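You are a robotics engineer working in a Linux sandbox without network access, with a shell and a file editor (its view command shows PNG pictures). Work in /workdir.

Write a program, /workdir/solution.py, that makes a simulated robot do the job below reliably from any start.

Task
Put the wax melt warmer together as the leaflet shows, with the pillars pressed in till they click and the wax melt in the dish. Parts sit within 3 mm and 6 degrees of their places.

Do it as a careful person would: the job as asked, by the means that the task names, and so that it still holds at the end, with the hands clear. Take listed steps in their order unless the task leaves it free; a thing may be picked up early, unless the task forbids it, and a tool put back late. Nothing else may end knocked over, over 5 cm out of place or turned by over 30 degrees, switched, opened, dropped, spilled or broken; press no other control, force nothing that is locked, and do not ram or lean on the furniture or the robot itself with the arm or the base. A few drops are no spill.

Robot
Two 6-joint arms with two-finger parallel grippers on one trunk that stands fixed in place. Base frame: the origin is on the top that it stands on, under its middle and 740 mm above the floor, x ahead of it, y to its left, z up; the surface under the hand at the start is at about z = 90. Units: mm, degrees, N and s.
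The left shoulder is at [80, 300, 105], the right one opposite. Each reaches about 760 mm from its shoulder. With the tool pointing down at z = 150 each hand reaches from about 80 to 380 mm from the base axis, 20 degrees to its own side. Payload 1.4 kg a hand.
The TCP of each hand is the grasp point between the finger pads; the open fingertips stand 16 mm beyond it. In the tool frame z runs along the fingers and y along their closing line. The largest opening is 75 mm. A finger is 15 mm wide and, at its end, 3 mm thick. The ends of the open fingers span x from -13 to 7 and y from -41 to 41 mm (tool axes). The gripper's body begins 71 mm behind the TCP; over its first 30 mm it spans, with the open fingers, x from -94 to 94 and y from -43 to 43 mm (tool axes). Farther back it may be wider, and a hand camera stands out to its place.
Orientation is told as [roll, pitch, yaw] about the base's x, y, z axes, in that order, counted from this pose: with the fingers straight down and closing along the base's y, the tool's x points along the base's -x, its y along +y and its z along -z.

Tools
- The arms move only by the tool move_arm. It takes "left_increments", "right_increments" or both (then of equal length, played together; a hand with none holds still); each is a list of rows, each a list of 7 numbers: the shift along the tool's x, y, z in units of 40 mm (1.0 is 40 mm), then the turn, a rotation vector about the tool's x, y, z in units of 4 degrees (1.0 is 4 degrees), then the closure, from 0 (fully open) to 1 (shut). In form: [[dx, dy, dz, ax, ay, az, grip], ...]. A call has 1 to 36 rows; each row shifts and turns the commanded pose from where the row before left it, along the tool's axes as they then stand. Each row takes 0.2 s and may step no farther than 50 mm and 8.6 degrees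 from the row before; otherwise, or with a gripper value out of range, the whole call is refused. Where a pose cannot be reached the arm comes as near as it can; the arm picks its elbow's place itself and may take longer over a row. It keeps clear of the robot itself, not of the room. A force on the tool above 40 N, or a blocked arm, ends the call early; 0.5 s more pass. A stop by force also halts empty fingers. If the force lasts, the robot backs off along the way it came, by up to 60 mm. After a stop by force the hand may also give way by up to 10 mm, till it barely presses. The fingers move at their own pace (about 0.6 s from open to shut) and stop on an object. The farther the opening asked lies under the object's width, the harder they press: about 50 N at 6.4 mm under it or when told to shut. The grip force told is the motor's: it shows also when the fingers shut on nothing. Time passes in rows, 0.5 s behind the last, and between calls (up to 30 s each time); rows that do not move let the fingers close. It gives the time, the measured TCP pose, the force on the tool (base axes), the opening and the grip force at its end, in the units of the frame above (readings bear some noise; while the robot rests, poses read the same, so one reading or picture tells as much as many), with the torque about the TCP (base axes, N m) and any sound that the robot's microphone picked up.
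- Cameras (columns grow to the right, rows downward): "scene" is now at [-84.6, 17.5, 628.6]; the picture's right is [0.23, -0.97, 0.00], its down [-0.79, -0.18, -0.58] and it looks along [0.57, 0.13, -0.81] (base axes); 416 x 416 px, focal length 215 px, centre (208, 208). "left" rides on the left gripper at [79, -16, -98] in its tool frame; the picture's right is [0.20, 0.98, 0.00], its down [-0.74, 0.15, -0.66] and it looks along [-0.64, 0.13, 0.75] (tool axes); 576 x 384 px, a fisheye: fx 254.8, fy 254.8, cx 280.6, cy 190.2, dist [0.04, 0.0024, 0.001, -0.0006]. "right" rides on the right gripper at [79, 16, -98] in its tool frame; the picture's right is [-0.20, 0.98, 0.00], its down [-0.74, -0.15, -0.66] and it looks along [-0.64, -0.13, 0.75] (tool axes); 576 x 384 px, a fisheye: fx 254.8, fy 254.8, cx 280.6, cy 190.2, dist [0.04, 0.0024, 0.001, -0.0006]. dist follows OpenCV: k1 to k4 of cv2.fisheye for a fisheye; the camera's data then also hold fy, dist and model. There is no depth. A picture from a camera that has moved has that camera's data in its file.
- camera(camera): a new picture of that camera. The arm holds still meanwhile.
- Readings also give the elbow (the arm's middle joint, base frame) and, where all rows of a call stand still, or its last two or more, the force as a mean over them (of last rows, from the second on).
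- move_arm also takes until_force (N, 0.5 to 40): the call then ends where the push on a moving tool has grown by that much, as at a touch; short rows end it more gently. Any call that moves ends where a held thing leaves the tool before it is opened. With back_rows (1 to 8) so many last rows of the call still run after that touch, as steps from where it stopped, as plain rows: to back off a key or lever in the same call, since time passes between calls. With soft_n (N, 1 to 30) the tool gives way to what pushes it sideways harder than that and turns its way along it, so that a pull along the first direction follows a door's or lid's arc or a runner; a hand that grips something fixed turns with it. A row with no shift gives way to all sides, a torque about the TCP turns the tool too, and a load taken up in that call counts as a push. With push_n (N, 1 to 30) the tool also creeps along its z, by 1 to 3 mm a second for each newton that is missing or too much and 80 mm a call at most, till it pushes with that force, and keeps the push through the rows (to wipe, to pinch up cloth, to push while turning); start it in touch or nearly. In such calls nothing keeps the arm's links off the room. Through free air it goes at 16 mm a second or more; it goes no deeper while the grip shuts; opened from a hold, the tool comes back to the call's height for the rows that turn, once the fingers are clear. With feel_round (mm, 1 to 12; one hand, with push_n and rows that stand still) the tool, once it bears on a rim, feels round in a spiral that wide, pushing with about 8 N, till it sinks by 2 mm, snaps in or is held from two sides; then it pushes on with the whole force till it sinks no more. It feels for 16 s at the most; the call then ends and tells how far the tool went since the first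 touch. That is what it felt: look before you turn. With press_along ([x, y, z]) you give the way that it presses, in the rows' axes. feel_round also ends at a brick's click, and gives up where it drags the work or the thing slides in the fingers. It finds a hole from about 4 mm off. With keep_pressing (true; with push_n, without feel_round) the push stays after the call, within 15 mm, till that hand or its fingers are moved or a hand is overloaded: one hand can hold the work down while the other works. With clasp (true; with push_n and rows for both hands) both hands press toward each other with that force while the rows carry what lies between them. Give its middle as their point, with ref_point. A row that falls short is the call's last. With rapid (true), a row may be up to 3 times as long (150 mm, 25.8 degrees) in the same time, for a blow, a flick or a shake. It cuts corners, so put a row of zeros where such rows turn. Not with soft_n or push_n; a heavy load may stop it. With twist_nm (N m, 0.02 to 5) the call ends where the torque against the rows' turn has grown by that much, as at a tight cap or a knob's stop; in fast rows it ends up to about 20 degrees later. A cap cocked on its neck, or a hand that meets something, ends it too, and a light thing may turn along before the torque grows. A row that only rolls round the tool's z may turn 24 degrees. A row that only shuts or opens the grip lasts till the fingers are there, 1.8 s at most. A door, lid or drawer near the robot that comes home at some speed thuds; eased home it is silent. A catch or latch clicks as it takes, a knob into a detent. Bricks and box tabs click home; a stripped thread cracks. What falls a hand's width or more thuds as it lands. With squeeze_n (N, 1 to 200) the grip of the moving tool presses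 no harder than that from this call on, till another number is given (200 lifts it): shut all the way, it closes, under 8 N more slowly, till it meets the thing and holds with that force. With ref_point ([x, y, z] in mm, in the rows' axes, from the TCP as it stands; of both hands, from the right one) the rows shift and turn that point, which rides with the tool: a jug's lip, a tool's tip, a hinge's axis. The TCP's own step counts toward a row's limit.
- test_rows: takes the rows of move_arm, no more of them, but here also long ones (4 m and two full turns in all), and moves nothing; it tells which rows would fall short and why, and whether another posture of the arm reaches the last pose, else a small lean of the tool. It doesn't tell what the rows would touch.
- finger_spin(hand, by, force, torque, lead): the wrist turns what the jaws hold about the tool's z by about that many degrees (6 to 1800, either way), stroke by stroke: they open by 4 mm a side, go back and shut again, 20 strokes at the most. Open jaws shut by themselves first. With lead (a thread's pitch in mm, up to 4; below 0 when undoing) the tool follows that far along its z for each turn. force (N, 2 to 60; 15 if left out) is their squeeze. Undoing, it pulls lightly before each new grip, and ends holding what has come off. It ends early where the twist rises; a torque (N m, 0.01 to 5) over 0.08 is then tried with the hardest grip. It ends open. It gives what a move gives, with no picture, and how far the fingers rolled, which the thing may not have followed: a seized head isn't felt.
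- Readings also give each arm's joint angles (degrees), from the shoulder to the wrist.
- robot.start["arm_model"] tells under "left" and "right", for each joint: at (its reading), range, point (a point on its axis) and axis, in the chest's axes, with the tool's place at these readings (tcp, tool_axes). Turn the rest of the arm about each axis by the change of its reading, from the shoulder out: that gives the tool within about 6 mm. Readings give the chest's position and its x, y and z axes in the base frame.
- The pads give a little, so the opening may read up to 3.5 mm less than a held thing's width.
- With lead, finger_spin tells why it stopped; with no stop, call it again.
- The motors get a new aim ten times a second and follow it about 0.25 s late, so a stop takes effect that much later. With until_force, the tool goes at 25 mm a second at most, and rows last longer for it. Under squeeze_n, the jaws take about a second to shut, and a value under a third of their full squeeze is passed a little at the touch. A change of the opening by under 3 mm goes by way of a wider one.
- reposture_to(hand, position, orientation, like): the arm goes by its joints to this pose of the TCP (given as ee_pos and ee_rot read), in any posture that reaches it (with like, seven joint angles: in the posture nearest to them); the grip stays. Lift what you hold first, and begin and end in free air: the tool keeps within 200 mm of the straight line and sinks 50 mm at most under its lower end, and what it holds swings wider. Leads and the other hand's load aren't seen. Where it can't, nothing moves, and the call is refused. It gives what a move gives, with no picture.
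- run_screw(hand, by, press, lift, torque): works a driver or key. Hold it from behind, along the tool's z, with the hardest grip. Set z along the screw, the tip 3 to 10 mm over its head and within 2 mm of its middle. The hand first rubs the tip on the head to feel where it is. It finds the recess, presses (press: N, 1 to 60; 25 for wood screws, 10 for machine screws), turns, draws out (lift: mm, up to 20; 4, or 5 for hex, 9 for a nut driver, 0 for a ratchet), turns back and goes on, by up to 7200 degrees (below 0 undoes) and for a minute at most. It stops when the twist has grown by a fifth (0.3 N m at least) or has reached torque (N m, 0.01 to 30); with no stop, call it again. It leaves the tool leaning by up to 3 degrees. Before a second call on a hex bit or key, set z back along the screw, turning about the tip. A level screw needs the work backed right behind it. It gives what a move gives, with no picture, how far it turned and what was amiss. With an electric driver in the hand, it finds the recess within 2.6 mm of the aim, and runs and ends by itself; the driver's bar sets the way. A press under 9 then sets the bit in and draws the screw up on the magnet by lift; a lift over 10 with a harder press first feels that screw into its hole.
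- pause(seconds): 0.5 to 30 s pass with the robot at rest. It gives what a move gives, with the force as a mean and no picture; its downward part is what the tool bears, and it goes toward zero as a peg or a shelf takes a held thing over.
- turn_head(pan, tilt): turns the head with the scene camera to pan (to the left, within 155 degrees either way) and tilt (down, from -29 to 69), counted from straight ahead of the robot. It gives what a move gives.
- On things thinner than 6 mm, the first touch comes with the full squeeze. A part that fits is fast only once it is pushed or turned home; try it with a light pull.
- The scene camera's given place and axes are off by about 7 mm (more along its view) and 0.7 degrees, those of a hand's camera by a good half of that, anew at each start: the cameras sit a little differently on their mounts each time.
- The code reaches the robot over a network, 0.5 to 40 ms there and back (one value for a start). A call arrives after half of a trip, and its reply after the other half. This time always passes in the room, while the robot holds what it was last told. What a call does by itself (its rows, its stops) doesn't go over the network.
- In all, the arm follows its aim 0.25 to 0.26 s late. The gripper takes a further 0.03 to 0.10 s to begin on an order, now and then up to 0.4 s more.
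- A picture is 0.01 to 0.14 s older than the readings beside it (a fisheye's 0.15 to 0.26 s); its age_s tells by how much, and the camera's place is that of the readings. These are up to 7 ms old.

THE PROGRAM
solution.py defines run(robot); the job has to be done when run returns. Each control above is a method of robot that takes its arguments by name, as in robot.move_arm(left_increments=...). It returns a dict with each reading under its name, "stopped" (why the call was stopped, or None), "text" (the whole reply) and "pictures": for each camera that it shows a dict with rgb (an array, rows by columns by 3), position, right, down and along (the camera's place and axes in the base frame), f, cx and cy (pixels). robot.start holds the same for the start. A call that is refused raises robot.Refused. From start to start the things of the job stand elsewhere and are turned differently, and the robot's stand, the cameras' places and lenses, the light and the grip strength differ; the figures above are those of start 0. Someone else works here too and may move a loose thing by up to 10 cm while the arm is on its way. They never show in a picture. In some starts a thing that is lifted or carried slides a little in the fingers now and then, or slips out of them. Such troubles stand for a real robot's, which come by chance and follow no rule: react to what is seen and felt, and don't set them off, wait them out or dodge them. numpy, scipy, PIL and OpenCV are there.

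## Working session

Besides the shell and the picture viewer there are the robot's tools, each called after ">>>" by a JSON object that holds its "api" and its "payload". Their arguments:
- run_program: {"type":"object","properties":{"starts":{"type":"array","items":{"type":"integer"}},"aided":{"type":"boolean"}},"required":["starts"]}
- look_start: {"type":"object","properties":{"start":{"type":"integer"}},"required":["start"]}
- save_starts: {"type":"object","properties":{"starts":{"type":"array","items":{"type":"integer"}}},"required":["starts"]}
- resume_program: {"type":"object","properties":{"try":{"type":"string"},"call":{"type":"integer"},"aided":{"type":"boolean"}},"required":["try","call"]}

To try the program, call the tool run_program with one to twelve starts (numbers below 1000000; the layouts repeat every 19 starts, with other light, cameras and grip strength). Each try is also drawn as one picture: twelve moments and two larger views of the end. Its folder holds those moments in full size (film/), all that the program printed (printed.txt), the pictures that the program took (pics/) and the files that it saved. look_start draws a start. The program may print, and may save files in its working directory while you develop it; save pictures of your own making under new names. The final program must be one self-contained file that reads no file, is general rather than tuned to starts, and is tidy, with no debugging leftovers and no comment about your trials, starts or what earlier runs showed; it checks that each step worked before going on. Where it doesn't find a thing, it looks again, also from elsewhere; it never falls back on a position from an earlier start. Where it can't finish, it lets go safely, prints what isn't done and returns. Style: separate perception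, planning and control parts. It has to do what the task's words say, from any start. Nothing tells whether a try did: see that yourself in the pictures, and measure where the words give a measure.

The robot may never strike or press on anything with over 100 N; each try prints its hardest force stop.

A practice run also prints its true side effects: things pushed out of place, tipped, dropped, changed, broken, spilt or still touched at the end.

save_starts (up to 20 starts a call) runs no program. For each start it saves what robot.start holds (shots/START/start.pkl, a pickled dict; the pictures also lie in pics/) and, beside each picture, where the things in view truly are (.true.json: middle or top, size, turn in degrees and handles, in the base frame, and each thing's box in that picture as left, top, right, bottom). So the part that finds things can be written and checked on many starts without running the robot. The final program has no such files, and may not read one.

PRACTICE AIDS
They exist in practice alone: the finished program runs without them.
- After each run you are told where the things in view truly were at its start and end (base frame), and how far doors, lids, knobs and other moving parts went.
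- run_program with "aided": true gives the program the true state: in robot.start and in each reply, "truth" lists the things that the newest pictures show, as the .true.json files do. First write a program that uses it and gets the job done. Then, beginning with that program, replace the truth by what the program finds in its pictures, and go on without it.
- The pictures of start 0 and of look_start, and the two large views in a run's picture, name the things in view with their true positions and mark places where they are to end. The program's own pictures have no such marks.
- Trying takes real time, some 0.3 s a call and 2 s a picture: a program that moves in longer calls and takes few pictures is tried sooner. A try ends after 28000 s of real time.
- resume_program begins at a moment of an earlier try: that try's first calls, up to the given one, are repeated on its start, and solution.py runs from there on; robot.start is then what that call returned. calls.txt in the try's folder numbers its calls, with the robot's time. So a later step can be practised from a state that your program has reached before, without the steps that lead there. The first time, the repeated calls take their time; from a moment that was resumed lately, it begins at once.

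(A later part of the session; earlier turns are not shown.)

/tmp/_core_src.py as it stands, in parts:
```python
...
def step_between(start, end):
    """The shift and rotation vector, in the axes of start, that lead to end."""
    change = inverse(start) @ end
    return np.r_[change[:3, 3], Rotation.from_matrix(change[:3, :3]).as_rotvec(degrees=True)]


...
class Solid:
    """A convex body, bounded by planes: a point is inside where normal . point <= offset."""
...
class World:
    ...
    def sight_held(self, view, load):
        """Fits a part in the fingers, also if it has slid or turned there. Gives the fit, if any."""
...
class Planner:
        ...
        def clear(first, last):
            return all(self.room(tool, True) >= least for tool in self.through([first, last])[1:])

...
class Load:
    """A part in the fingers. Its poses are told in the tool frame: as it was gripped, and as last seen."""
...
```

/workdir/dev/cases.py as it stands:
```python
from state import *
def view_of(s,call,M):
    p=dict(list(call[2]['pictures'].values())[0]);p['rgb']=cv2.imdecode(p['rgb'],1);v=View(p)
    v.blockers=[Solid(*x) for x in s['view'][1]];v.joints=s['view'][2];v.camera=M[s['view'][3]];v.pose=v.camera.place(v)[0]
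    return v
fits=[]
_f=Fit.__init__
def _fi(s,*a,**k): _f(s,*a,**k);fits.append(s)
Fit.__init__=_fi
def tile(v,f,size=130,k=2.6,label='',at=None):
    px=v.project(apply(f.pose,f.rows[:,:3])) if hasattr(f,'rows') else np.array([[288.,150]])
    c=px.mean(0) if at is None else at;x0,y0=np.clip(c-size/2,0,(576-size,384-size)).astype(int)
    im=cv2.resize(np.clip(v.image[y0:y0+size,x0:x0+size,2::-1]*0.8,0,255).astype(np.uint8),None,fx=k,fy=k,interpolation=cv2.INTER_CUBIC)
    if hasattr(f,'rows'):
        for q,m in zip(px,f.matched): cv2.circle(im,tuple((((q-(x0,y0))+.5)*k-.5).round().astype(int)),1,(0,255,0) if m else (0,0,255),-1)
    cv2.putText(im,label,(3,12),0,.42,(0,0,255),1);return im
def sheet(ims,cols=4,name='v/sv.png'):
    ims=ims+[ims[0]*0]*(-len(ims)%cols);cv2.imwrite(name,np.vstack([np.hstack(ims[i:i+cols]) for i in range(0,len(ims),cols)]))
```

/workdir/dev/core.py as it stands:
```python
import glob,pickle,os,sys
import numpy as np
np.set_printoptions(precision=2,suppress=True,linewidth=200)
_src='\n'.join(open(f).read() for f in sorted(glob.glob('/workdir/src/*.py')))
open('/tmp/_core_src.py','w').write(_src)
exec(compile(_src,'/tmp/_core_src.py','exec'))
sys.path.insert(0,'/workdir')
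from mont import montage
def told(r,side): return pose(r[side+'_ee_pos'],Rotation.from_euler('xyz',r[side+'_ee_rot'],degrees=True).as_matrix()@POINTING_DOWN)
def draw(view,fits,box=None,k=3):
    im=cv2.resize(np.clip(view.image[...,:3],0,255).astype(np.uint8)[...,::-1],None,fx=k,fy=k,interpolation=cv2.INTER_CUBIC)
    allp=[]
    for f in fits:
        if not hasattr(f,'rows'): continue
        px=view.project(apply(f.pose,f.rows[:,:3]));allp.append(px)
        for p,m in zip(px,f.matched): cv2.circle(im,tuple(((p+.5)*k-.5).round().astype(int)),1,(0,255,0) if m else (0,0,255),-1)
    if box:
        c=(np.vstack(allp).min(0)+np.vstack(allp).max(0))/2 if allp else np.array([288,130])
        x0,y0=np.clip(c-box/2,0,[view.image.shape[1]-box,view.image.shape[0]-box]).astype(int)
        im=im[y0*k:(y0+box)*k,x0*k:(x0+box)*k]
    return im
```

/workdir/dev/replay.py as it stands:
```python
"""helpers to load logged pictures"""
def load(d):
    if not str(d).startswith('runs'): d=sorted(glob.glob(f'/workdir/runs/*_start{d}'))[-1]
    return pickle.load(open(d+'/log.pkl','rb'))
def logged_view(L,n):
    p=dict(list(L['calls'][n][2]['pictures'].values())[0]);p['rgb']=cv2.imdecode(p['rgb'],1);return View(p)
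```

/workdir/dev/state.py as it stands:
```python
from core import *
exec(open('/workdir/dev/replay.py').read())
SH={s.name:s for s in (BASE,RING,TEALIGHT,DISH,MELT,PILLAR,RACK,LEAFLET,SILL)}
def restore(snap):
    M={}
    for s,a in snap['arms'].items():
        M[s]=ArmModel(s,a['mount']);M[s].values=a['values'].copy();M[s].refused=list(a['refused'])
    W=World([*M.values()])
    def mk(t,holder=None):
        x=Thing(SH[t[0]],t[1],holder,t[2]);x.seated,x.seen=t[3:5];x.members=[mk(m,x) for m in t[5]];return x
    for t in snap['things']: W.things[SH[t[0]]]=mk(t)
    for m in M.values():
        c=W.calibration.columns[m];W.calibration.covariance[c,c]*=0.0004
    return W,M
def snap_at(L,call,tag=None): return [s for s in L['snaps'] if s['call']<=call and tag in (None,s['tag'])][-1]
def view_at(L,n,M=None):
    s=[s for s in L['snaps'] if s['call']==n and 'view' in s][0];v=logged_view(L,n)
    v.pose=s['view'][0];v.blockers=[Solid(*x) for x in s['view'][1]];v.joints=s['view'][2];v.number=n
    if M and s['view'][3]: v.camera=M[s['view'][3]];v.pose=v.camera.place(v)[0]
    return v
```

```bash
cd /workdir && export OMP_NUM_THREADS=1 && cat src/b_vision.py && sed -n 1,270p src/c_shapes.py
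```

```text
# ======================================================================================
# Perception: pictures, the outlines of the parts, and fitting the one to the other
# ======================================================================================

TABLE_LEVEL = 190.0
# Weights of red, green, blue and warmth (red beyond blue) that give a value which is higher outside
# an edge than inside it. The last number is 1 where it may be either way round.
DARK = np.array([1 / 3, 1 / 3, 1 / 3, 0.0, 0.0])
EITHER = np.array([1 / 3, 1 / 3, 1 / 3, 0.0, 1.0])
WARM = np.array([0.0, 0.0, 0.0, -1.0, 0.0])
BRASS = np.array([0.0, -0.75, 1.0, 0.0, 0.0])
CREAM = np.array([-1.0, -0.4, 0.4, 0.0, 0.0])
PURPLE = np.array([-0.35, 1.0, -0.5, 0.0, 0.0])
WOOD = np.array([-0.8, 0.0, 1.0, 0.0, 0.0])
WEIGHTS, TWO_WAY = slice(9, 13), 13


class View:
    """One picture with its lens, balanced so that the table is a neutral grey.

    pose is where its camera is believed to be, and blockers are the robot's solids in its frame.
    """

    def __init__(self, picture):
        self.focal = picture["f"]
        self.centre = np.array([picture["cx"], picture["cy"]], float)
        self.distortion = picture["dist"] if picture.get("model") == "fisheye" else None
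        left, _, right = np.linalg.svd(np.c_[picture["right"], picture["down"], picture["along"]])
        self.told_pose = pose(picture["position"], left @ right)
        self.pose, self.camera, self.joints, self.fingers, self.blockers = self.told_pose, None, None, [], []
        self.image = np.asarray(picture["rgb"], np.float32)
        self.lit = cv2.erode((cv2.blur(self.image.max(2), (5, 5)) > 9).astype(np.uint8), np.ones((5, 5)),
                             borderValue=0)
        clipped = np.clip((self.image - 244.0) / 8.0, 0.0, 1.0)
        self.image = self.image * (TABLE_LEVEL / self._table_colour()).astype(np.float32)
        self.image += clipped * (self.image.max(2, keepdims=True) - self.image)
        self.image = np.dstack([self.image, np.maximum(self.image[..., 0] - self.image[..., 2], 0.0)])
        self._blur, self._slopes = None, None

    def _table_colour(self):
        grid = np.stack(np.meshgrid(np.arange(100, 600, 10), np.arange(-200, 450, 10), 0), -1)
        pixels = self.project(apply(inverse(self.told_pose), grid.reshape(-1, 3)))
        pixels = pixels[self.shows(pixels)]
        colours = self.colours(pixels) if len(pixels) > 50 else self.image[self.lit > 0]
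        colours = colours[np.ptp(colours, axis=1) <= 0.25 * colours.max(1)]
        level = colours.mean(1)
        low, high = np.percentile(level, (45, 80))
        return colours[(level >= low) & (level <= high)].mean(0)

    def project(self, points):
        """Pixels of points given in the camera's frame."""
        across = np.hypot(points[..., 0], points[..., 1]) + 1e-9
        if self.distortion is None:
            radius = across / np.maximum(points[..., 2], 1e-3)
        else:
            angle = np.arctan2(across, points[..., 2])
            square, k = np.minimum(angle * angle, 2.5), self.distortion
            radius = angle * (1 + square * (k[0] + square * (k[1] + square * (k[2] + square * k[3]))))
        return self.centre + self.focal * points[..., :2] * (radius / across)[..., None]

    def pixels(self, points):
        """Pixels of points given in the base frame."""
        return self.project(apply(inverse(self.pose), points))

    def without(self, points):
        """A copy that does not show what lies at these points of the base frame."""
        view = copy.copy(self)
        view.lit = self.lit.copy()
        for pixel in np.clip(self.pixels(points), -9, 9999).round().astype(int):
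            cv2.circle(view.lit, tuple(map(int, pixel)), 3, 0, -1)
        return view

    def blockers_placed(self):
        return [solid.placed(self.pose) for solid in self.blockers]

    def shows(self, pixels):
        return self._sample(self.lit, pixels, cv2.INTER_NEAREST) > 0

    def channels(self, pixels):
        return self._sample(self.image, pixels, cv2.INTER_LINEAR)

    def colours(self, pixels):
        return self.channels(pixels)[..., :3]

    def bare(self, pixels):
        """Tells which pixels look like the table, in light or shade."""
        colours = self.colours(pixels)
        level = colours.mean(-1)
        return (level > 0.5 * TABLE_LEVEL) & (np.ptp(colours, axis=-1) < 0.13 * level)

    def busy(self, points, radius):
        """Tells which points of the base frame have clear edges within about a radius of them."""
        steps = cv2.morphologyEx(self.image[..., :3], cv2.MORPH_GRADIENT, np.ones((3, 3))).max(2) > 18.0
        away = cv2.distanceTransform((~steps).astype(np.uint8), cv2.DIST_L2, 3)
        away = self._sample(away, self.pixels(points), cv2.INTER_LINEAR)
        return away < 0.7 * radius * self.focal / np.linalg.norm(points - self.pose[:3, 3], axis=1)

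    def slopes(self, pixels, blur):
        """The colour steps across the picture's columns and rows, at a given scale."""
        if blur != self._blur:
            soft = cv2.GaussianBlur(self.image, (0, 0), blur)
            gain = np.hypot(blur, 0.9) * 2.5 / 8
            self._blur, self._slopes = blur, [cv2.Sobel(soft, -1, dx, 1 - dx, scale=gain) for dx in (1, 0)]
        return [self._sample(image, pixels, cv2.INTER_LINEAR) for image in self._slopes]

    @staticmethod
    def _sample(image, pixels, how):
        count = pixels.size // 2
        places = np.zeros((count // 256 + 1, 256, 2), np.float32)
        places.reshape(-1, 2)[:count] = np.clip(pixels, -9, 9999).reshape(-1, 2)
        values = cv2.remap(image, places, None, how).reshape(-1, *image.shape[2:])
        return values[:count].reshape(pixels.shape[:-1] + image.shape[2:])


def edge_rows(points, tangents, outward, colour, keep=None):
    """Edge points as rows of: position, tangent, outward direction, colour weights."""
    rows = np.hstack([np.broadcast_to(part, (len(points), np.shape(part)[-1]))
                      for part in (points, tangents, outward, colour)])
    return rows if keep is None else rows[keep]


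def moved_edges(where, rows):
    rotation = where[:3, :3].T
    return np.c_[apply(where, rows[:, :3]), rows[:, 3:6] @ rotation, rows[:, 6:9] @ rotation, rows[:, 9:]]


def rim_edges(eye, radius, height, colour, facing=(-1.0, 1.0), centre=(0.0, 0.0, 0.0), count=None):
    """Points of a level circle, where the wall under it faces the eye by a cosine in facing."""
    count = count or int(np.clip(radius * 2.0, 14, 84))
    outward = direction((np.arange(count) + 0.5) * 360.0 / count)
    points = outward * radius + centre + (0, 0, height)
    cosine = (unit(eye - points) * outward).sum(1)
    return edge_rows(points, np.cross((0, 0, 1), outward), outward, colour,
                     (cosine >= facing[0]) & (cosine < facing[1]))


def line_edges(start, end, outward, colour, spacing=3.5):
    start, end = np.asarray(start, float), np.asarray(end, float)
    count = max(int(np.linalg.norm(end - start) / spacing), 1)
    return edge_rows(start + np.outer((np.arange(count) + 0.5) / count, end - start),
                     unit(end - start), outward, colour)


def wall_edges(eye, radius, bottom, top, colour, spacing=3.5):
    """The two straight sides of an upright cylinder as the eye sees them."""
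    spread = np.degrees(np.arccos(min(radius / (np.hypot(*eye[:2]) + 1e-9), 1.0)))
    sides = direction(bearing(eye) + np.array([-spread, spread]))
    rows = np.vstack([line_edges(side * radius + (0, 0, bottom), side * radius + (0, 0, top), side, colour, spacing)
                      for side in sides])
    return rows if np.hypot(*eye[:2]) > radius + 0.3 * abs(eye[2] - top) else rows[:0]


def outline_edges(eye, radius, bottom, top, colour):
    """The whole silhouette of an upright cylinder."""
    far, near = (-1.0, -0.02), (0.02, 1.0)
    return np.vstack([rim_edges(eye, radius, top, colour, far if eye[2] > top else near),
                      rim_edges(eye, radius, bottom, colour, far if eye[2] < bottom else near),
                      wall_edges(eye, radius, bottom, top, colour)])


def stack_edges(eye, sections, colour):
    """The silhouette, from any side, of cylinders on one axis. Each is given by its radius, bottom and top."""
    solids, rows = [Solid.cylinder(*section) for section in sections], []
    side = 0.3 * np.hypot(*eye[:2]) / np.linalg.norm(eye)
    for k, (radius, bottom, top) in enumerate(sections):
        own = [wall_edges(eye, radius, bottom + 1.0, top - 1.0, colour, np.clip((top - bottom) / 6.0, 1.5, 3.5))]
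        for end, sign in ((bottom, -1.0), (top, 1.0)):
            facing = (-1.0, -side) if sign * (eye[2] - end) > 0 else (side, 1.0)
            own.append(rim_edges(eye, radius, end, colour, facing, count=int(np.clip(radius * 2.5, 20, 84))))
            own[-1][:, 8] = sign
        own = np.vstack(own)
        rows.append(own[~hidden(eye, 2 * own[:, :3] - eye, solids[:k] + solids[k + 1:], 0.2)])
    return np.vstack(rows)


def box_edges(eye, low, high, colour):
    """The silhouette of a box."""
    bounds, axes, rows = np.array([low, high], float), np.eye(3), []
    for axis, first, second in itertools.product(range(3), (0, 1), (0, 1)):
        faces = (((axis + 1) % 3, first), ((axis + 2) % 3, second))
        if sum((eye[k] - bounds[end, k]) * (end - 0.5) > 0 for k, end in faces) == 1:
            corner = sum(axes[k] * bounds[end, k] for k, end in faces)
            outward = unit(sum(axes[k] * (end - 0.5) for k, end in faces))
            rows.append(line_edges(corner + axes[axis] * (low[axis] + 3), corner + axes[axis] * (high[axis] - 3),
                                   outward, colour, 5.0))
    return np.vstack(rows)


def finger_edges(eye, opening):
    """The silhouette of the fingers' ends, in the tool frame."""
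    back = ((7.02, 2.13, 17.01), (7.49, 7.01, -12.75), (8.01, 19.83, -44.87))
    pad = ((4.81, 0.0, 15.56), (-5.54, 0.0, 14.29), (-25.58, 0.0, -10.4))
    rows = []
    for sign in (-1, 1):
        for corners, outward in ((back, sign), (pad, -sign)):
            if corners is pad and sign * eye[1] > opening / 2 - 6:
                continue
            corners = np.array(corners) * (1, sign, 1) + (0, sign * opening / 2, 0)
            for start, end in zip(corners, corners[1:]):
                margin = 0.12 * (end - start)
                rows.append(line_edges(start + margin, end - margin, (0, outward, 0), DARK, 2.0))
    return np.vstack(rows)


def edge_normals(view, points, tangents, outward):
    """Pixels of edge points given in the camera's frame, and their outward normals there."""
    pixels = view.project(points)
    along = unit(view.project(points + 0.3 * tangents) - pixels)
    normals = np.stack([-along[..., 1], along[..., 0]], -1)
    side = np.sign(((view.project(points + 0.3 * outward) - pixels) * normals).sum(-1))
    return pixels, normals * side[..., None]


def edge_scores(view, rows, rotations, positions, blur):
    """How well the edges meet the picture, from -1 to 1, for many poses in the camera's frame."""
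    scores = []
    for first in range(0, len(positions), 4000):
        chunk = slice(first, first + 4000)
        turned = [np.einsum("gij,nj->gni", rotations[chunk].astype(np.float32),
                            rows[:, k:k + 3].astype(np.float32), optimize=True) for k in (0, 3, 6)]
        pixels, normals = edge_normals(view, turned[0] + positions[chunk, None].astype(np.float32), *turned[1:])
        across, down = [(slope * rows[:, WEIGHTS].astype(np.float32)).sum(-1) for slope in view.slopes(pixels, blur)]
        square = across * normals[..., 0] + down * normals[..., 1]
        size = np.hypot(across, down) + 1e-6
        agreement = (square / size) ** 3 * size / (size + 10.0)
        agreement = np.where(rows[:, TWO_WAY] > 0, 1.3 * np.abs(agreement) - 0.3, agreement)
        scores.append((agreement * view.shows(pixels)).mean(1))
    return np.concatenate(scores)


def find_edges(view, rows, reach):
    """Looks along each normal for the nearest clear edge: its pixel, the normal, and its contrast."""
    pixels, normals = edge_normals(view, rows[:, :3], rows[:, 3:6], rows[:, 6:9])
    along = np.c_[-normals[:, 1], normals[:, 0]]
    offsets = np.arange(-reach - 1.25, reach + 1.26, 0.5)
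    line = pixels[:, None] + normals[:, None] * offsets[:, None]
    profile = sum((view.channels(line + k * along[:, None]) * rows[:, None, WEIGHTS]).sum(-1) for k in (-1, 0, 1)) / 3
    rise = (profile[:, 3:] + profile[:, 2:-1] - profile[:, 1:-2] - profile[:, :-3]) / 2
    rise = np.where(rows[:, TWO_WAY, None] > 0, np.abs(rise), rise)
    middles = (offsets[3:] + offsets[:-3])[1:-1] / 2
    before, here, after = rise[:, :-2], rise[:, 1:-1], rise[:, 2:]
    peaks = np.where((here >= before) & (here >= after), here, 0.0)
    best = np.argmax(peaks * np.exp(-0.5 * (middles / reach) ** 2), 1)
    pick = np.arange(len(rows)), best
    curve = np.minimum(before[pick] - 2 * here[pick] + after[pick], -1e-6)
    offset = middles[best] + 0.5 * np.clip(0.5 * (before[pick] - after[pick]) / curve, -1, 1)
    return pixels + normals * offset[:, None], normals, peaks[pick]


class Fit:
    """Fits the pose of a shape in the camera's frame to the edges in a view.

    edges_at gives the shape's visible edge rows for a pose. The fit starts at start and is held to
    expected by covariance, which is told as a step in the shape's own axes.
    """

    NOISE, HALO = 0.45, 0.2
    VAGUE = np.diag(np.array([50.0, 50.0, 50.0, 20.0, 20.0, 20.0]) ** -2)

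    def __init__(self, view, edges_at, expected, covariance, start=None, reaches=(5, 4, 3, 2, 2), tolerance=1.0):
        self.pose = expected if start is None else start
        self.covariance, self.share, self.count, self.surprise = covariance, 0.0, 0, 0.0
        prior = np.zeros((7, 7))
        prior[:6, :6], prior[6, 6] = np.linalg.inv(covariance), self.HALO ** -2
        halo = 0.0
        for reach in reaches:
            rows = edges_at(self.pose)
            if len(rows) >= 8:
                rows = rows[view.shows(view.project(apply(self.pose, rows[:, :3])))]
            if len(rows) < 8:
                return
            found, normals, contrast = find_edges(view, moved_edges(self.pose, rows), reach)
            trust = np.clip((contrast - 2.0) / 10.0, 0.0, 1.0)
            # Blur lets the bright side of an edge spread a little; the fit allows for that.
            spread = np.sign(rows[:, WEIGHTS][:, :3].sum(1)) * (1.0 - rows[:, TWO_WAY])

            def misfit(where):
                return ((view.project(apply(where, rows[:, :3])) - found) * normals).sum(1) + halo * spread

            for _ in range(3):
                error = misfit(self.pose)
                slope = np.c_[np.array([misfit(self.pose @ step_pose(0.01 * axis)) - error
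                                        for axis in np.eye(6)]).T / 0.01, spread]
                weight = trust / (1 + (error / max(0.4 * tolerance ** 2, (reach - 1) / 3)) ** 2) / self.NOISE ** 2
                normal = slope.T @ (slope * weight[:, None]) + prior
                pull = prior @ np.r_[step_between(expected, self.pose), halo]
                step = -np.linalg.solve(normal, slope.T @ (weight * error) + pull)
                self.pose, halo = self.pose @ step_pose(step[:6]), halo + step[6]
        matched = (np.abs(misfit(self.pose)) < tolerance) & (contrast > 3.0)
        self.count, self.share = int(matched.sum()), float(matched.mean())
        self.covariance = np.linalg.inv(normal)[:6, :6]
        departure = step_between(expected, self.pose)
        self.surprise = float(np.sqrt(departure @ prior[:6, :6] @ departure))
        # What the picture says without the expectation: a step from the fitted pose, and its covariance.
        self.own_covariance = np.linalg.inv(np.linalg.inv(self.covariance) - prior[:6, :6] + self.VAGUE)
        self.own_step = self.own_covariance @ prior[:6, :6] @ departure


# ======================================================================================
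# Perception: the shapes of the things. Each frame has its origin under the thing's middle.
# ======================================================================================

HOLE_CIRCLE = 43.4
HOLES = direction(np.array([90.0, 210.0, 330.0])) * HOLE_CIRCLE
FAR_SIDE, NEAR_SIDE = (-1.0, -0.02), (0.25, 1.0)
NEAR = 230.0


class Shape:
    """What a kind of thing looks like.

    period is the yaw after which it looks the same, or None if it is round; floor is the height at which
    a part may come to rest on it. A search tries places that lie spacing apart, at each of turns, and
    where the top has the tint, if one is given; its views may disagree by slack. An edge counts as met
    within tolerance pixels. A part that can tumble is a stack of sections in a colour, is searched for
    at each of tilts, and may be the same either way up.
    """

    name, radius, height, period, floor = "", 0.0, 0.0, None, None
    spacing, turns, tint, lever, slack, least_merit, tolerance = 3.0, (0.0,), None, 0.0, 5.0, 0.4, 1.0
    sections, colour, tilts, reversible = (), EITHER, (), False

    @property
    def middle(self):
        return np.array([0.0, 0.0, self.height / 2])

    @property
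    def flip(self):
        return pose(2 * self.middle, turn(1, 180.0))

    def points(self):
        """Points on the surface of a part."""
        count = int(np.clip(self.radius * 0.7, 8, 32))
        around = direction(np.arange(count) * 360.0 / count)
        return np.vstack([around * radius + (0, 0, height) for outer, bottom, top in self.sections
                          for radius in np.arange(outer, outer / 4, -14.0)
                          for height in np.linspace(bottom, top, int((top - bottom) / 14) + 2)])

    def lowest(self, where):
        return float(apply(where, self.points())[:, 2].min())

    def at_rest(self, where):
        """The nearest pose in which it stands or lies on the table."""
        tilt = 90.0 * round(tilt_of(where) / 90.0) if self.sections else 0.0
        if tilt == 90.0:
            rotation = turn(2, bearing(where[:3, 2])) @ turn(1, tilt)
        else:
            rotation = turn(2, bearing(where[:3, 1]) - 90.0) @ turn(1, tilt)
        middle = np.r_[apply(where, self.middle)[:2], self.radius if tilt == 90.0 else self.height / 2]
        return pose(middle, rotation) @ pose(-self.middle)

    def solid(self):
        return Solid.cylinder(self.radius, 0.0, self.height)

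    def cover(self):
        """The solid by which it hides other things."""
        return self.solid()

    def outline(self, eye):
        """The edges by which it is searched for."""
        raise NotImplementedError

    def marks(self, eye):
        """The edges that tell its yaw."""
        return np.zeros((0, 14))

    def close_up(self, eye):
        """The edges that are fitted from near by."""
        return self.outline(eye)

    def in_seat(self, eye):
        """The edges that are fitted when it sits on the dark base or in the dish's shade."""
        return self.edges(eye)

    def underside(self, eye):
        """The edges that show within its silhouette from below."""
        return np.zeros((0, 14))

    def edges(self, eye, tumbled=False):
        if self.reversible and eye[2] < self.height / 2:
            return moved_edges(self.flip, self.edges(apply(self.flip, eye)))
        level = 0.15 * np.hypot(*eye[:2])
        if self.sections and eye[2] < self.height + level:
            silhouette = stack_edges(eye, self.sections, self.colour)
            return np.vstack([silhouette, self.underside(eye)]) if eye[2] < -level else silhouette
        return np.vstack([self.close_up(eye) if np.linalg.norm(eye) < NEAR else self.outline(eye), self.marks(eye)])


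class Base(Shape):
    name, radius, height, period, floor = "slate base", 58.0, 22.0, 120.0, 22.0
    spacing, slack, least_merit = 4.0, 10.0, 0.33

    def outline(self, eye):
        return np.vstack([outline_edges(eye, self.radius, 0.0, self.height, DARK),
                          rim_edges(eye, self.radius, self.height, -DARK, NEAR_SIDE),
                          rim_edges(eye, 20.7, self.height, DARK, FAR_SIDE)])

    def marks(self, eye):
        return np.vstack([rim_edges(eye, 5.9, self.height, DARK, centre=hole) for hole in HOLES])


class Ring(Shape):
    name, radius, height, period, spacing, slack = "dish ring", 54.0, 9.0, 120.0, 4.0, 20.0
    sections, colour, tilts, reversible = ((54.0, 0.0, 9.0),), DARK, (0, 14, 28, 45, 62, 80), True
    bore = 25.0

    def outline(self, eye):
        return np.vstack([outline_edges(eye, self.radius, 0.0, self.height, DARK),
                          rim_edges(eye, self.bore, 0.0, -DARK, FAR_SIDE),
                          rim_edges(eye, self.bore, self.height, -DARK, NEAR_SIDE)])

    def close_up(self, eye):
        return np.vstack([outline_edges(eye, self.radius, 0.0, self.height, EITHER),
                          rim_edges(eye, self.bore, self.height, DARK, FAR_SIDE),
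                          rim_edges(eye, self.bore, self.height, EITHER, NEAR_SIDE)])

    def marks(self, eye):
        face = self.height if eye[2] > self.height / 2 else 0.0
        return np.vstack([rim_edges(eye, 5.3, face, DARK, centre=hole, count=18) for hole in HOLES])


class Tealight(Shape):
    name, radius, height, least_merit, tolerance = "tealight", 19.0, 16.0, 0.52, 1.25
    sections, tilts = ((19.0, 0.0, 16.0),), (0, 25, 55, 90, 125, 155, 180)

    def outline(self, eye):
        return rim_edges(eye, 18.7, self.height, CREAM)

    def close_up(self, eye):
        """The wax is warmer than what lies round it or, in glaring light, brighter. The wick always shows."""
        return np.vstack([rim_edges(eye, 18.5, self.height, 2.0 * WARM - 0.3 * DARK, (0.1, 1.0)),
                          rim_edges(eye, 18.4, self.height, 2.0 * WARM - 0.2 * DARK, (-1.0, 0.1), count=20),
                          rim_edges(eye, self.radius, self.height, EITHER, FAR_SIDE, count=24),
                          rim_edges(eye, self.radius, 0.4, EITHER, (0.02, 1.0)),
                          wall_edges(eye, self.radius, 0.4, self.height, EITHER),
                          wall_edges(eye, 0.95, 17.0, 24.0, DARK, 1.0)])

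    def in_seat(self, eye):
        return rim_edges(eye, 18.55, self.height, -DARK)


class Dish(Shape):
    name, radius, height, spacing, least_merit, tolerance = "melt dish", 29.0, 32.0, 2.5, 0.33, 1.25
    sections, tilts = ((19.4, -0.4, 3.5), (23.0, 3.5, 10.6), (29.4, 10.6, 31.8)), (0, 20, 40, 65, 90, 120, 155, 180)
    bore, floor = 26.1, 15.5

    def solid(self):
        return Cup(super().solid(), pose((0.0, 0.0, self.height)), self.bore, self.height - self.floor)

    def outline(self, eye):
        blur = max(np.linalg.norm(eye) / 170.0 - 2.0, 0.0)
        return np.vstack([rim_edges(eye, 25.0 - blur, self.height, DARK, (-1.0, 0.15)),
                          rim_edges(eye, 29.2 + blur, self.height, -DARK, (0.1, 1.0)),
                          rim_edges(eye, 29.2 + blur, self.height, EITHER, (-1.0, 0.1), count=30),
                          rim_edges(eye, 29.4, 10.6, EITHER, (0.1, 1.0), count=30)])

    def close_up(self, eye):
        near = (0.1, 1.0)
        return np.vstack([rim_edges(eye, 26.3, 31.1, DARK, (-1.0, 0.0), count=40),
                          rim_edges(eye, 29.3, 31.5, EITHER, FAR_SIDE, count=26),
                          rim_edges(eye, 26.0, 31.5, DARK, near, count=26),
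                          rim_edges(eye, 29.2, 31.8, -DARK, near),
                          rim_edges(eye, 29.35, 10.55, EITHER, (0.02, 1.0)),
                          wall_edges(eye, 29.2, 13.0, 27.0, EITHER)])

    def underside(self, eye):
        return np.vstack([rim_edges(eye, 19.4, -0.6, -DARK, (0.1, 1.0)),
                          rim_edges(eye, 23.0, 10.8, DARK, (0.15, 1.0), count=64)])


class Melt(Shape):
    name, radius, height, tint, tolerance = "wax melt", 14.5, 19.0, PURPLE, 1.4
    sections, colour, tilts, reversible = ((14.4, 0.6, 18.4),), PURPLE, (0, 30, 60, 90), True

    def outline(self, eye):
        return np.vstack([rim_edges(eye, 13.8, self.height, PURPLE, FAR_SIDE, count=40),
                          rim_edges(eye, 13.4, 0.0, PURPLE, (0.02, 1.0), count=40),
                          wall_edges(eye, 14.0, 3.0, 18.0, PURPLE)])

    def close_up(self, eye):
        return np.vstack([rim_edges(eye, 13.9, 17.4, PURPLE, FAR_SIDE, count=40),
                          rim_edges(eye, 14.6, 0.6, PURPLE, (0.02, 1.0), count=40),
                          wall_edges(eye, 14.7, 2.0, 17.0, PURPLE)])

    def in_seat(self, eye):
        return np.vstack([rim_edges(eye, 13.5, 17.2, PURPLE - 0.6 * DARK, (-1.0, 0.1), count=48),
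                          wall_edges(eye, 14.7, 2.0, 17.0, PURPLE, 2.5)])


class Pillar(Shape):
    name, radius, height = "brass pillar", 7.5, 98.0
    spigot, shoulder = 11.0, 89.0
    sections = ((4.8, 0.0, spigot), (7.5, spigot, shoulder), (3.5, shoulder, 95.5), (2.2, 95.5, 98.0))
    colour, tint, tilts = BRASS, BRASS, (0, 20, 45, 70, 90, 110, 135, 160)

    def edges(self, eye, tumbled=False):
        return stack_edges(eye, self.sections, self.colour) if tumbled else super().edges(eye)

    def cover(self):
        return Solid.cylinder(self.radius, 0.0, self.shoulder)

    def outline(self, eye):
        return np.vstack([wall_edges(eye, self.radius, self.spigot + 2, self.shoulder - 1, BRASS),
                          rim_edges(eye, self.radius, self.shoulder, BRASS, FAR_SIDE)])

    def close_up(self, eye):
        slant = np.hypot(*eye[:2]) / np.linalg.norm(eye)
        return np.vstack([wall_edges(eye, self.radius, self.spigot + 2, self.shoulder - 1, BRASS),
                          rim_edges(eye, self.radius, self.shoulder, WARM, (-0.7 * slant, 0.0), count=36),
                          rim_edges(eye, self.radius, self.spigot - 0.3, WARM, (0.0, 0.6 * slant), count=36),
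                          rim_edges(eye, 4.8, 0.0, WARM, (0.3 * slant, 1.0), count=30),
                          rim_edges(eye, self.radius, 88.3, EITHER, (0.35 * slant, 1.0), count=26),
                          rim_edges(eye, 1.9, self.height, EITHER, (-1.0, -0.3 * slant), count=14),
                          rim_edges(eye, 1.9, self.height, WARM, (-1.0, -0.3 * slant), count=12)])


class Rack(Shape):
    name, radius, height, period, floor = "pillar rack", 74.0, 22.0, 180.0, 22.0
    spacing, turns, tint, slack = 6.0, np.arange(0.0, 180.0, 7.5), WOOD, 10.0
    corners = ((-70.0, -25.0, 0.0), (70.0, 25.0, 22.0))
    slots = [pose((along, 0.0, 11.0)) for along in (-45.0, 0.0, 45.0)]

    def solid(self):
        return Solid.box(*self.corners)

    def outline(self, eye):
        return box_edges(eye, *self.corners, WOOD)


class Leaflet(Shape):
    """A sheet that leans back toward +y. The origin lies under the middle of its last picture."""

    name, radius, height, period = "leaflet", 60.0, 60.0, 360.0
    spacing, turns, tint, lever = 4.0, np.arange(10.0, 171.0, 2.0), PURPLE, 200.0
    sheet = pose((-150.0, -30.4, 0.0), turn(0, 63.0))
    # The dark ovals of its print: across and up the sheet, and the two half widths.
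    ovals = ((-151, 190, 46, 31), (-51, 182, 46, 31), (151, 221, 28, 18), (49, 100, 40, 23),
             (48, 42, 44, 28), (150, 67, 45, 45))

    def solid(self):
        behind = -self.sheet[:3, 2]
        box = Solid.box((-360.0, -31.0, 0.0), (60.0, 165.0, 266.0))
        return Solid(np.vstack([box.normals, -behind]), np.r_[box.offsets, -behind @ self.sheet[:3, 3]])

    def outline(self, eye):
        around = direction(np.arange(0.0, 360.0, 20.0))
        rows = [edge_rows(around * (wide, tall, 0) + (across, up, 0),
                          np.cross((0, 0, 1), around / (wide, tall, 1)) * wide, around, DARK)
                for across, up, wide, tall in self.ovals]
        return moved_edges(self.sheet, np.vstack(rows))


class Sill(Shape):
    """The window sill behind the table. The origin lies under its front edge, and x points to the window."""

    name, height, least_merit = "window sill", 90.0, 0.7

    def solid(self):
        return Solid.box((5.0, -900.0, 0.0), (300.0, 900.0, self.height))

    def outline(self, eye):
        return line_edges((0.0, 0.0, self.height), (0.0, 300.0, self.height), (1.0, 0.0, 0.0), DARK, 6.0)


BASE, RING, TEALIGHT, DISH, MELT = Base(), Ring(), Tealight(), Dish(), Melt()
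PILLAR, RACK, LEAFLET, SILL = Pillar(), Rack(), Leaflet(), Sill()
```

```bash
cd /workdir && export OMP_NUM_THREADS=1 && cat st.py | head -60; grep -ln "sight_held" t*.py
```

```text
"""st.py glob : per-run summary of offsets, members, troubles"""
import sys,glob,re
for d in sorted(glob.glob('/workdir/runs/'+sys.argv[1]),key=lambda d:(d.split('_')[0],int(d.split('start')[-1]))):
    t=open(d+'/dev.txt').read();out=[]
    for part in t.split('== fit_part ')[1:]:
        name=part.split('\n')[0].split()[-1][:4]
        offs=[tuple(float(x) for x in m.split()) for m in re.findall(r'offset \[([^\]]*)\]',part)]
        mem=re.findall(r'member .*? (ok|BAD) +sh (\S+) n (\d+) sur \S+ (?:\[([^\]]*)\])?',part)
        s=name+' '+'/'.join(f'{a:.1f}' for a,b in offs[1:])+(f' h{offs[-1][1]:.1f}' if offs else '')
        if mem: m=mem[-1];s+=f" m{m[1]}"+('' if m[0]=='ok' else 'BAD')+(' (%.1f %.1f %.1f)'%tuple(float(x) for x in m[3].split()[:3]) if m[3] else '')
        n=part.count('SLIP');b=len(re.findall(r'held .* BAD',part));c=len(re.findall(r'sight .* BAD',part))
        s+=(f' SLIP{n}' if n else '')+(f' heldBAD{b}' if b else '')+(f' sightBAD{c}' if c else '')+(' snap' if 'snap' in part else '')
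        for tr in re.findall(r'!! TROUBLE (.*)',part): s+=' !!'+tr
        out.append(s)
    print(d.split('/')[-1],re.findall(r'cpu (\d+)',t));print('   '+'\n   '.join(out))
t39.py
t42.py
t54.py
```

```bash
cd /workdir && cat t39.py; echo ------; cat t42.py; echo -----; cat t54.py; echo ----; cat resnap.py
```

```text
"""replay held fits"""
import sys,re,time;sys.path.insert(0,'dev')
from cases import *
part=int(sys.argv[1]);R=[];t0=time.time()
H=pickle.load(open('dev/held.pkl','rb'))
H=[x for k,x in enumerate(H) if not x[0].startswith('022') and (k%5==0 or 'BAD' in x[2] or 'SLIP' in x[2])][part::2]
for d,n,l,s,call,h in H:
    W,M=restore(s);v=view_of(s,call,M);v.pose=h[5];v.fingers=[Solid(*x) for x in h[6]];v.camera=SimpleNamespace(mount=h[3])
    ld=Load(SH[h[1]],h[4],0);fits.clear();r=W.sight_held(v,ld)
    old=h[3]@h[2];o=step_between(old,ld.pose) if r else np.zeros(6)
    eye=apply(inverse(v.pose@h[2]),v.pose[:3,3]);
    R.append(dict(d=d,n=n,shape=h[1],old=l[:60],ok=r is not None,share=r.share if r else fits[0].share,slid=ld.gripped is not h[4],o=o,toward=(turn(2,-bearing(eye))@o[:3]),tile=tile(v,r or fits[0],170,2.0,f'{d} {n} {(r or fits[0]).share:.2f}'),shaded=r is not None and r is not fits[0] and ld.gripped is h[4]))
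pickle.dump(R,open(f'/tmp/held{part}.pkl','wb'));print(len(R),time.time()-t0)
------
import sys,re,time;sys.path.insert(0,'dev')
from cases import *
T=[]
for d,n,l,s,call,h in pickle.load(open('/tmp/H.pkl','rb')):
    W,M=restore(s);v=view_of(s,call,M);v.pose=h[5];v.fingers=[Solid(*x) for x in h[6]];v.camera=SimpleNamespace(mount=h[3])
    ld=Load(SH[h[1]],h[4],0);fits.clear();r=W.sight_held(v,ld);print(d,n)
    for f in fits: print('   ','*' if f is r else ' ',step_between(h[4],h[3]@f.pose).round(1),f'share {f.share:.2f} n {f.count} sur {f.surprise:.1f}')
    T.append(tile(v,fits[0],170,2.0,f'{d} {n}'))
sheet(T)
-----
import sys;sys.path.insert(0,'dev')
from state import *
last=[None]
_f=Fit.__init__
def _fi(s,view,edges_at,*a,**k): _f(s,view,edges_at,*a,**k);last[0]=s;s.edges_at=edges_at
Fit.__init__=_fi
World.place=lambda s,v:None
Calibration.add=lambda *a:None
def mkview(c,M,gain=1.0,blur=0):
    s=c['snap'];p=dict(list(c['call'][2]['pictures'].values())[0]);im=cv2.imdecode(p['rgb'],1).astype(np.float32)
    if blur: im=cv2.GaussianBlur(im,(0,0),blur)
    if gain>1:  # the table's level is brought to gain*200, then clipped
        top=np.percentile(im.max(2),99.9);g=gain*200/np.percentile(im.mean(2),70);im=np.minimum(im*max(g,1),255)
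    else: im=im*gain
    p['rgb']=im;v=View(p)
    v.blockers=[Solid(*x) for x in s['view'][1]];v.joints=s['view'][2];v.camera=M[s['view'][3]];v.pose=s['view'][0];v.fingers=v.blockers[:3]
    return v
def free(name,gain,step=1,blur=0):
    for c in C[name][::step]:
        W,M=restore(c['snap']);v=mkview(c,M,gain,blur);t=W.things[SH[name]]
        if tilt_of(t.pose)>20: continue
        ref=v.pose@c['seen'] if c['seen'] is not None else None
        if ref is not None and np.linalg.norm(ref[:3,3]-t.pose[:3,3])>8: t.pose=ref
        elif ref is None and not c['d'].startswith('runs/031'): continue
        last[0]=None;ok=W.sight(v,t) is not None;f=last[0]
        yield c,v,f,ok,(inverse(v.pose)[:3,:3]@(t.middle-apply(ref,t.shape.middle)) if ok and ref is not None else np.full(3,np.nan))
def held(name,gain,step=1,blur=0):
    for c in C['held '+name][::step]:
        W,M=restore(c['snap']);v=mkview(c,M,gain,blur);h=c['held'];l=Load(SH[name],h[4],0)
        f=W.sight_held(v,l);ref=h[3]@h[2]
        yield c,v,f or last[0],f is not None,(apply(l.pose,l.shape.middle)-apply(ref,l.shape.middle) if f and c['ok'] else np.full(3,np.nan))
C={f[9:-4].replace('_',' '):pickle.load(open(f,'rb')) for f in glob.glob('dev/near_*.pkl')}
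def report(label,gen):
    R=[(f.share if f else 0,ok,*e) for c,v,f,ok,e in gen];R=np.array(R,float)
    print(f"{label:28s} n {len(R)} bad {int((R[:,1]==0).sum())} share p5 {np.percentile(R[:,0],5):.2f} p50 {np.median(R[:,0]):.2f} bias {np.nanmean(R[:,2:],0)} sd {np.nanstd(R[:,2:],0)} max {np.nanmax(np.abs(R[:,2:])):.1f}",flush=True)
def m1(s,eye):
    return np.vstack([rim_edges(eye,18.9,16,-DARK,(0.1,1)),rim_edges(eye,18.9,16,CREAM,(-1,-0.02)),
        rim_edges(eye,19,0.4,EITHER,(0.02,1)),wall_edges(eye,19,0.4,16,EITHER)])
def m2(s,eye):
    return np.vstack([rim_edges(eye,18.9,16,-DARK,(0.1,1)),outline_edges(eye,19,0.4,16,EITHER)])
if __name__=='__main__':
    old=Tealight.close_up
    for lab,m in (('old',old),('m1',m1),('m2',m2)):
        Tealight.close_up=m
        for g in (1,1.3):
            report(f'{lab} free {g}',free('tealight',g));report(f'{lab} held {g}',held('tealight',g,3))
def tile(v,f,label='',size=120,k=2.4):
    rows=f.edges_at(f.pose);px=v.project(apply(f.pose,rows[:,:3]));found,_,con=find_edges(v,moved_edges(f.pose,rows),2);m=(np.linalg.norm(found-px,axis=1)<1.0)&(con>3)
    x0,y0=np.clip(px.mean(0)-size/2,0,(576-size,384-size)).astype(int)
    im=cv2.resize(np.clip(v.image[y0:y0+size,x0:x0+size,2::-1]*0.9,0,255).astype(np.uint8),None,fx=k,fy=k,interpolation=cv2.INTER_CUBIC)
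    for q,mm in zip(px,m): cv2.circle(im,tuple((((q-(x0,y0))+.5)*k-.5).round().astype(int)),1,(0,255,0) if mm else (0,0,255),-1)
    cv2.putText(im,label,(3,12),0,.42,(0,0,255),1);return im
def sheet(ims,cols=5,name='v/sv.png'):
    ims=ims+[ims[0]*0]*(-len(ims)%cols);cv2.imwrite(name,np.vstack([np.hstack(ims[i:i+cols]) for i in range(0,len(ims),cols)]))
----
"""resnap.py dir maxmoves: replays an older run to get snapshots"""
import sys,pickle;from rp import replay
d=sys.argv[1];s=open(d+'/solution.py').read()+open('dev/snap.py').read()+'''
_nm4=Dispatcher.next_move
def _none(s,*a):
    r=_nm4(s,*a)
    if r is None: raise SystemExit
    return r
Dispatcher.next_move=_none
import builtins;builtins.TR=Trace
'''
p='/tmp/s'+d.split('/')[-1]+'.py';open(p,'w').write(s)
try: replay(d,p,'/tmp/rp'+d.split('/')[-1])
except SystemExit: pass
L=pickle.load(open('/workdir/'+d+'/log.pkl','rb'));L['snaps']=TR.snaps;pickle.dump(L,open('/workdir/'+d+'/log.pkl','wb'));print(len(TR.snaps))
```

```bash
cd /workdir && export OMP_NUM_THREADS=1 && cat dev/state.py dev/cases.py && cat > t61.py <<'E'
import sys;sys.path.insert(0,'dev')
from cases import *
d=sorted(glob.glob(f'runs/*_start{sys.argv[1]}'))[-1];L=pickle.load(open(d+'/log.pkl','rb'))
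T=[]
for n in map(int,sys.argv[2].split(',')):
    s=next(s for s in L['snaps'] if s['tag']=='look' and s['call']==n);h=next(h for h in L['held'] if h[0]==n);call=L['calls'][n]
    W,M=restore(s);v=view_of(s,call,M);v.pose=h[5];v.fingers=[Solid(*x) for x in h[6]];v.camera=SimpleNamespace(mount=h[3])
    ld=Load(SH[h[1]],h[4],0);fits.clear();r=W.sight_held(v,ld);print(d,n,h[4][:3,3],h[4][:3,2])
    for f in fits: print('   ','*' if f is r else ' ',step_between(h[4],h[3]@f.pose).round(1),f'share {f.share:.2f} n {f.count} sur {f.surprise:.1f}')
    T.append(tile(v,r or fits[0],170,2.0,f'{d} {n}'))
sheet(T)
E
python3 t61.py 327 104,107,110,140,149,154,158
```

```text
from core import *
exec(open('/workdir/dev/replay.py').read())
SH={s.name:s for s in (BASE,RING,TEALIGHT,DISH,MELT,PILLAR,RACK,LEAFLET,SILL)}
def restore(snap):
    M={}
    for s,a in snap['arms'].items():
        M[s]=ArmModel(s,a['mount']);M[s].values=a['values'].copy();M[s].refused=list(a['refused'])
    W=World([*M.values()])
    def mk(t,holder=None):
        x=Thing(SH[t[0]],t[1],holder,t[2]);x.seated,x.seen=t[3:5];x.members=[mk(m,x) for m in t[5]];return x
    for t in snap['things']: W.things[SH[t[0]]]=mk(t)
    for m in M.values():
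        c=W.calibration.columns[m];W.calibration.covariance[c,c]*=0.0004
    return W,M
def snap_at(L,call,tag=None): return [s for s in L['snaps'] if s['call']<=call and tag in (None,s['tag'])][-1]
def view_at(L,n,M=None):
    s=[s for s in L['snaps'] if s['call']==n and 'view' in s][0];v=logged_view(L,n)
    v.pose=s['view'][0];v.blockers=[Solid(*x) for x in s['view'][1]];v.joints=s['view'][2];v.number=n
    if M and s['view'][3]: v.camera=M[s['view'][3]];v.pose=v.camera.place(v)[0]
    return v
from state import *
def view_of(s,call,M):
    p=dict(list(call[2]['pictures'].values())[0]);p['rgb']=cv2.imdecode(p['rgb'],1);v=View(p)
    v.blockers=[Solid(*x) for x in s['view'][1]];v.joints=s['view'][2];v.camera=M[s['view'][3]];v.pose=v.camera.place(v)[0]
    return v
fits=[]
_f=Fit.__init__
def _fi(s,*a,**k): _f(s,*a,**k);fits.append(s)
Fit.__init__=_fi
def tile(v,f,size=130,k=2.6,label='',at=None):
    px=v.project(apply(f.pose,f.rows[:,:3])) if hasattr(f,'rows') else np.array([[288.,150]])
    c=px.mean(0) if at is None else at;x0,y0=np.clip(c-size/2,0,(576-size,384-size)).astype(int)
    im=cv2.resize(np.clip(v.image[y0:y0+size,x0:x0+size,2::-1]*0.8,0,255).astype(np.uint8),None,fx=k,fy=k,interpolation=cv2.INTER_CUBIC)
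    if hasattr(f,'rows'):
        for q,m in zip(px,f.matched): cv2.circle(im,tuple((((q-(x0,y0))+.5)*k-.5).round().astype(int)),1,(0,255,0) if m else (0,0,255),-1)
    cv2.putText(im,label,(3,12),0,.42,(0,0,255),1);return im
def sheet(ims,cols=4,name='v/sv.png'):
    ims=ims+[ims[0]*0]*(-len(ims)%cols);cv2.imwrite(name,np.vstack([np.hstack(ims[i:i+cols]) for i in range(0,len(ims),cols)]))
runs/033_start327 104 [20.83  0.   75.78] [-0.26 -0.   -0.97]
    * [ 0.8  0.1  0.4  0.1 -0.1 -0. ] share 0.61 n 46 sur 1.6
      [ 1.4 -0.1 -0.6  0.6  1.1 -0. ] share 0.63 n 48 sur 2.3
      [ 4.3 -1.2 -5.1 -0.4 -1.7 -0. ] share 0.62 n 48 sur 1.4
runs/033_start327 107 [20.83  0.   75.78] [-0.26 -0.   -0.97]
      [ 2.4 -1.2 -0.3 -0.9 -1.4 -0. ] share 0.52 n 40 sur 2.1
    * [ 7.6 -2.9 -8.4 -2.4 -5.9  0. ] share 0.66 n 54 sur 1.4
      [ 2.8 -1.4 -0.9 -1.  -1.9 -0. ] share 0.55 n 43 sur 1.5
      [ 14.1  -4.8 -18.4  -3.5  -9.9   0.1] share 0.78 n 66 sur 2.4
      [ 13.8  -4.7 -17.9  -3.5 -10.    0.1] share 0.78 n 66 sur 2.5
      [ 8.2 -3.1 -9.3 -2.3 -5.6  0. ] share 0.65 n 54 sur 1.7
      [ 17.5  -5.8 -23.9  -3.1  -8.7  -0. ] share 0.78 n 58 sur 4.7
      [ 14.3  -4.9 -18.6  -3.9 -11.1   0.2] share 0.78 n 67 sur 3.0
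runs/033_start327 110 [15.13  0.67 85.95] [-0.15 -0.01 -0.99]
    * [ 0.4 -0.1 -0.3 -0.  -0.  -0. ] share 0.65 n 54 sur 0.9
      [  7.1  -2.  -10.   -1.6  -5.3   0.1] share 0.75 n 56 sur 2.5
      [ 0.4 -0.1 -0.3 -0.  -0.  -0. ] share 0.65 n 54 sur 0.9
      [  8.   -2.2 -12.6  -1.2  -4.6   0. ] share 0.77 n 59 sur 2.0
      [  7.9  -2.1 -10.9  -1.4  -5.3   0.1] share 0.76 n 57 sur 2.0
      [  9.4  -2.6 -18.   -0.8  -2.8  -0.2] share 0.83 n 62 sur 3.9
      [ 0.8 -0.2 -1.2  0.   0.2 -0. ] share 0.64 n 54 sur 1.5
      [  9.9  -2.7 -30.1  -1.9  -6.7   0.1] share 0.79 n 52 sur 2.2
runs/033_start327 140 [12.82 -0.19 96.7 ] [-0.07 -0.   -1.  ]
    * [-0.9  0.4 -1.1  0.2  0.4  0. ] share 0.82 n 70 sur 2.0
      [-0.2  0.2 -2.8  0.4  0.7 -0. ] share 0.81 n 70 sur 1.9
      [ 0.5  0.1 -4.5  0.2  0.  -0. ] share 0.79 n 67 sur 1.4
runs/033_start327 149 [12.82 -0.19 96.7 ] [-0.07 -0.   -1.  ]
    * [ 2.4 -1.2 -1.4 -0.7 -1.6  0. ] share 0.81 n 68 sur 2.7
      [ 3.2 -1.4 -3.  -0.7 -1.4 -0. ] share 0.81 n 68 sur 2.0
      [ 3.5 -1.4 -4.  -0.6 -1.2 -0.1] share 0.80 n 67 sur 1.9
runs/033_start327 154 [12.82 -0.19 96.7 ] [-0.07 -0.   -1.  ]
      [ 0.6 -0.9  0.2 -0.2 -0.1  0.1] share 0.07 n 6 sur 1.5
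      [ 0.6 -0.6 -5.2 -0.1  0.   0.1] share 0.25 n 21 sur 0.7
      [-0.3 -0.5 -3.7 -0.2 -0.2  0.1] share 0.24 n 20 sur 1.6
      [ 21.1 -10.4  -2.   -6.2 -12.5  -0. ] share 0.24 n 17 sur 1.3
      [ 20.7 -10.9   0.7  -6.9 -13.4   0.1] share 0.26 n 18 sur 1.0
      [ 0.2 -0.5 -5.2  0.   0.2  0.1] share 0.24 n 20 sur 0.5
      [-0.6 -0.6 -3.8 -0.2  0.   0.2] share 0.24 n 20 sur 1.1
      [-0.2  1.5 -9.1  1.6  2.5 -0.3] share 0.26 n 23 sur 1.6
runs/033_start327 158 [12.82 -0.19 96.7 ] [-0.07 -0.   -1.  ]
      [ 0.7 -1.   0.3 -0.3 -0.1  0.1] share 0.09 n 7 sur 1.7
      [ 2.9 -1.9 -4.3 -1.  -1.8  0.1] share 0.21 n 18 sur 0.9
      [ 5.5 -3.1 -3.5 -1.9 -3.6  0.1] share 0.21 n 18 sur 0.9
      [ 42.2 -20.3   7.  -13.4 -27.4  -0. ] share 0.68 n 30 sur 0.8
      [ 43.8 -20.7   4.4 -13.3 -27.3  -0.3] share 0.75 n 33 sur 1.6
      [ 1.8 -2.4 -4.2 -1.2 -1.2  0.1] share 0.23 n 19 sur 0.9
      [ 4.4 -3.9 -3.5 -2.2 -3.   0.1] share 0.22 n 18 sur 1.0
      [-19.1   8.9  -4.4   6.2  13.    0. ] share 0.23 n 19 sur 0.5
```

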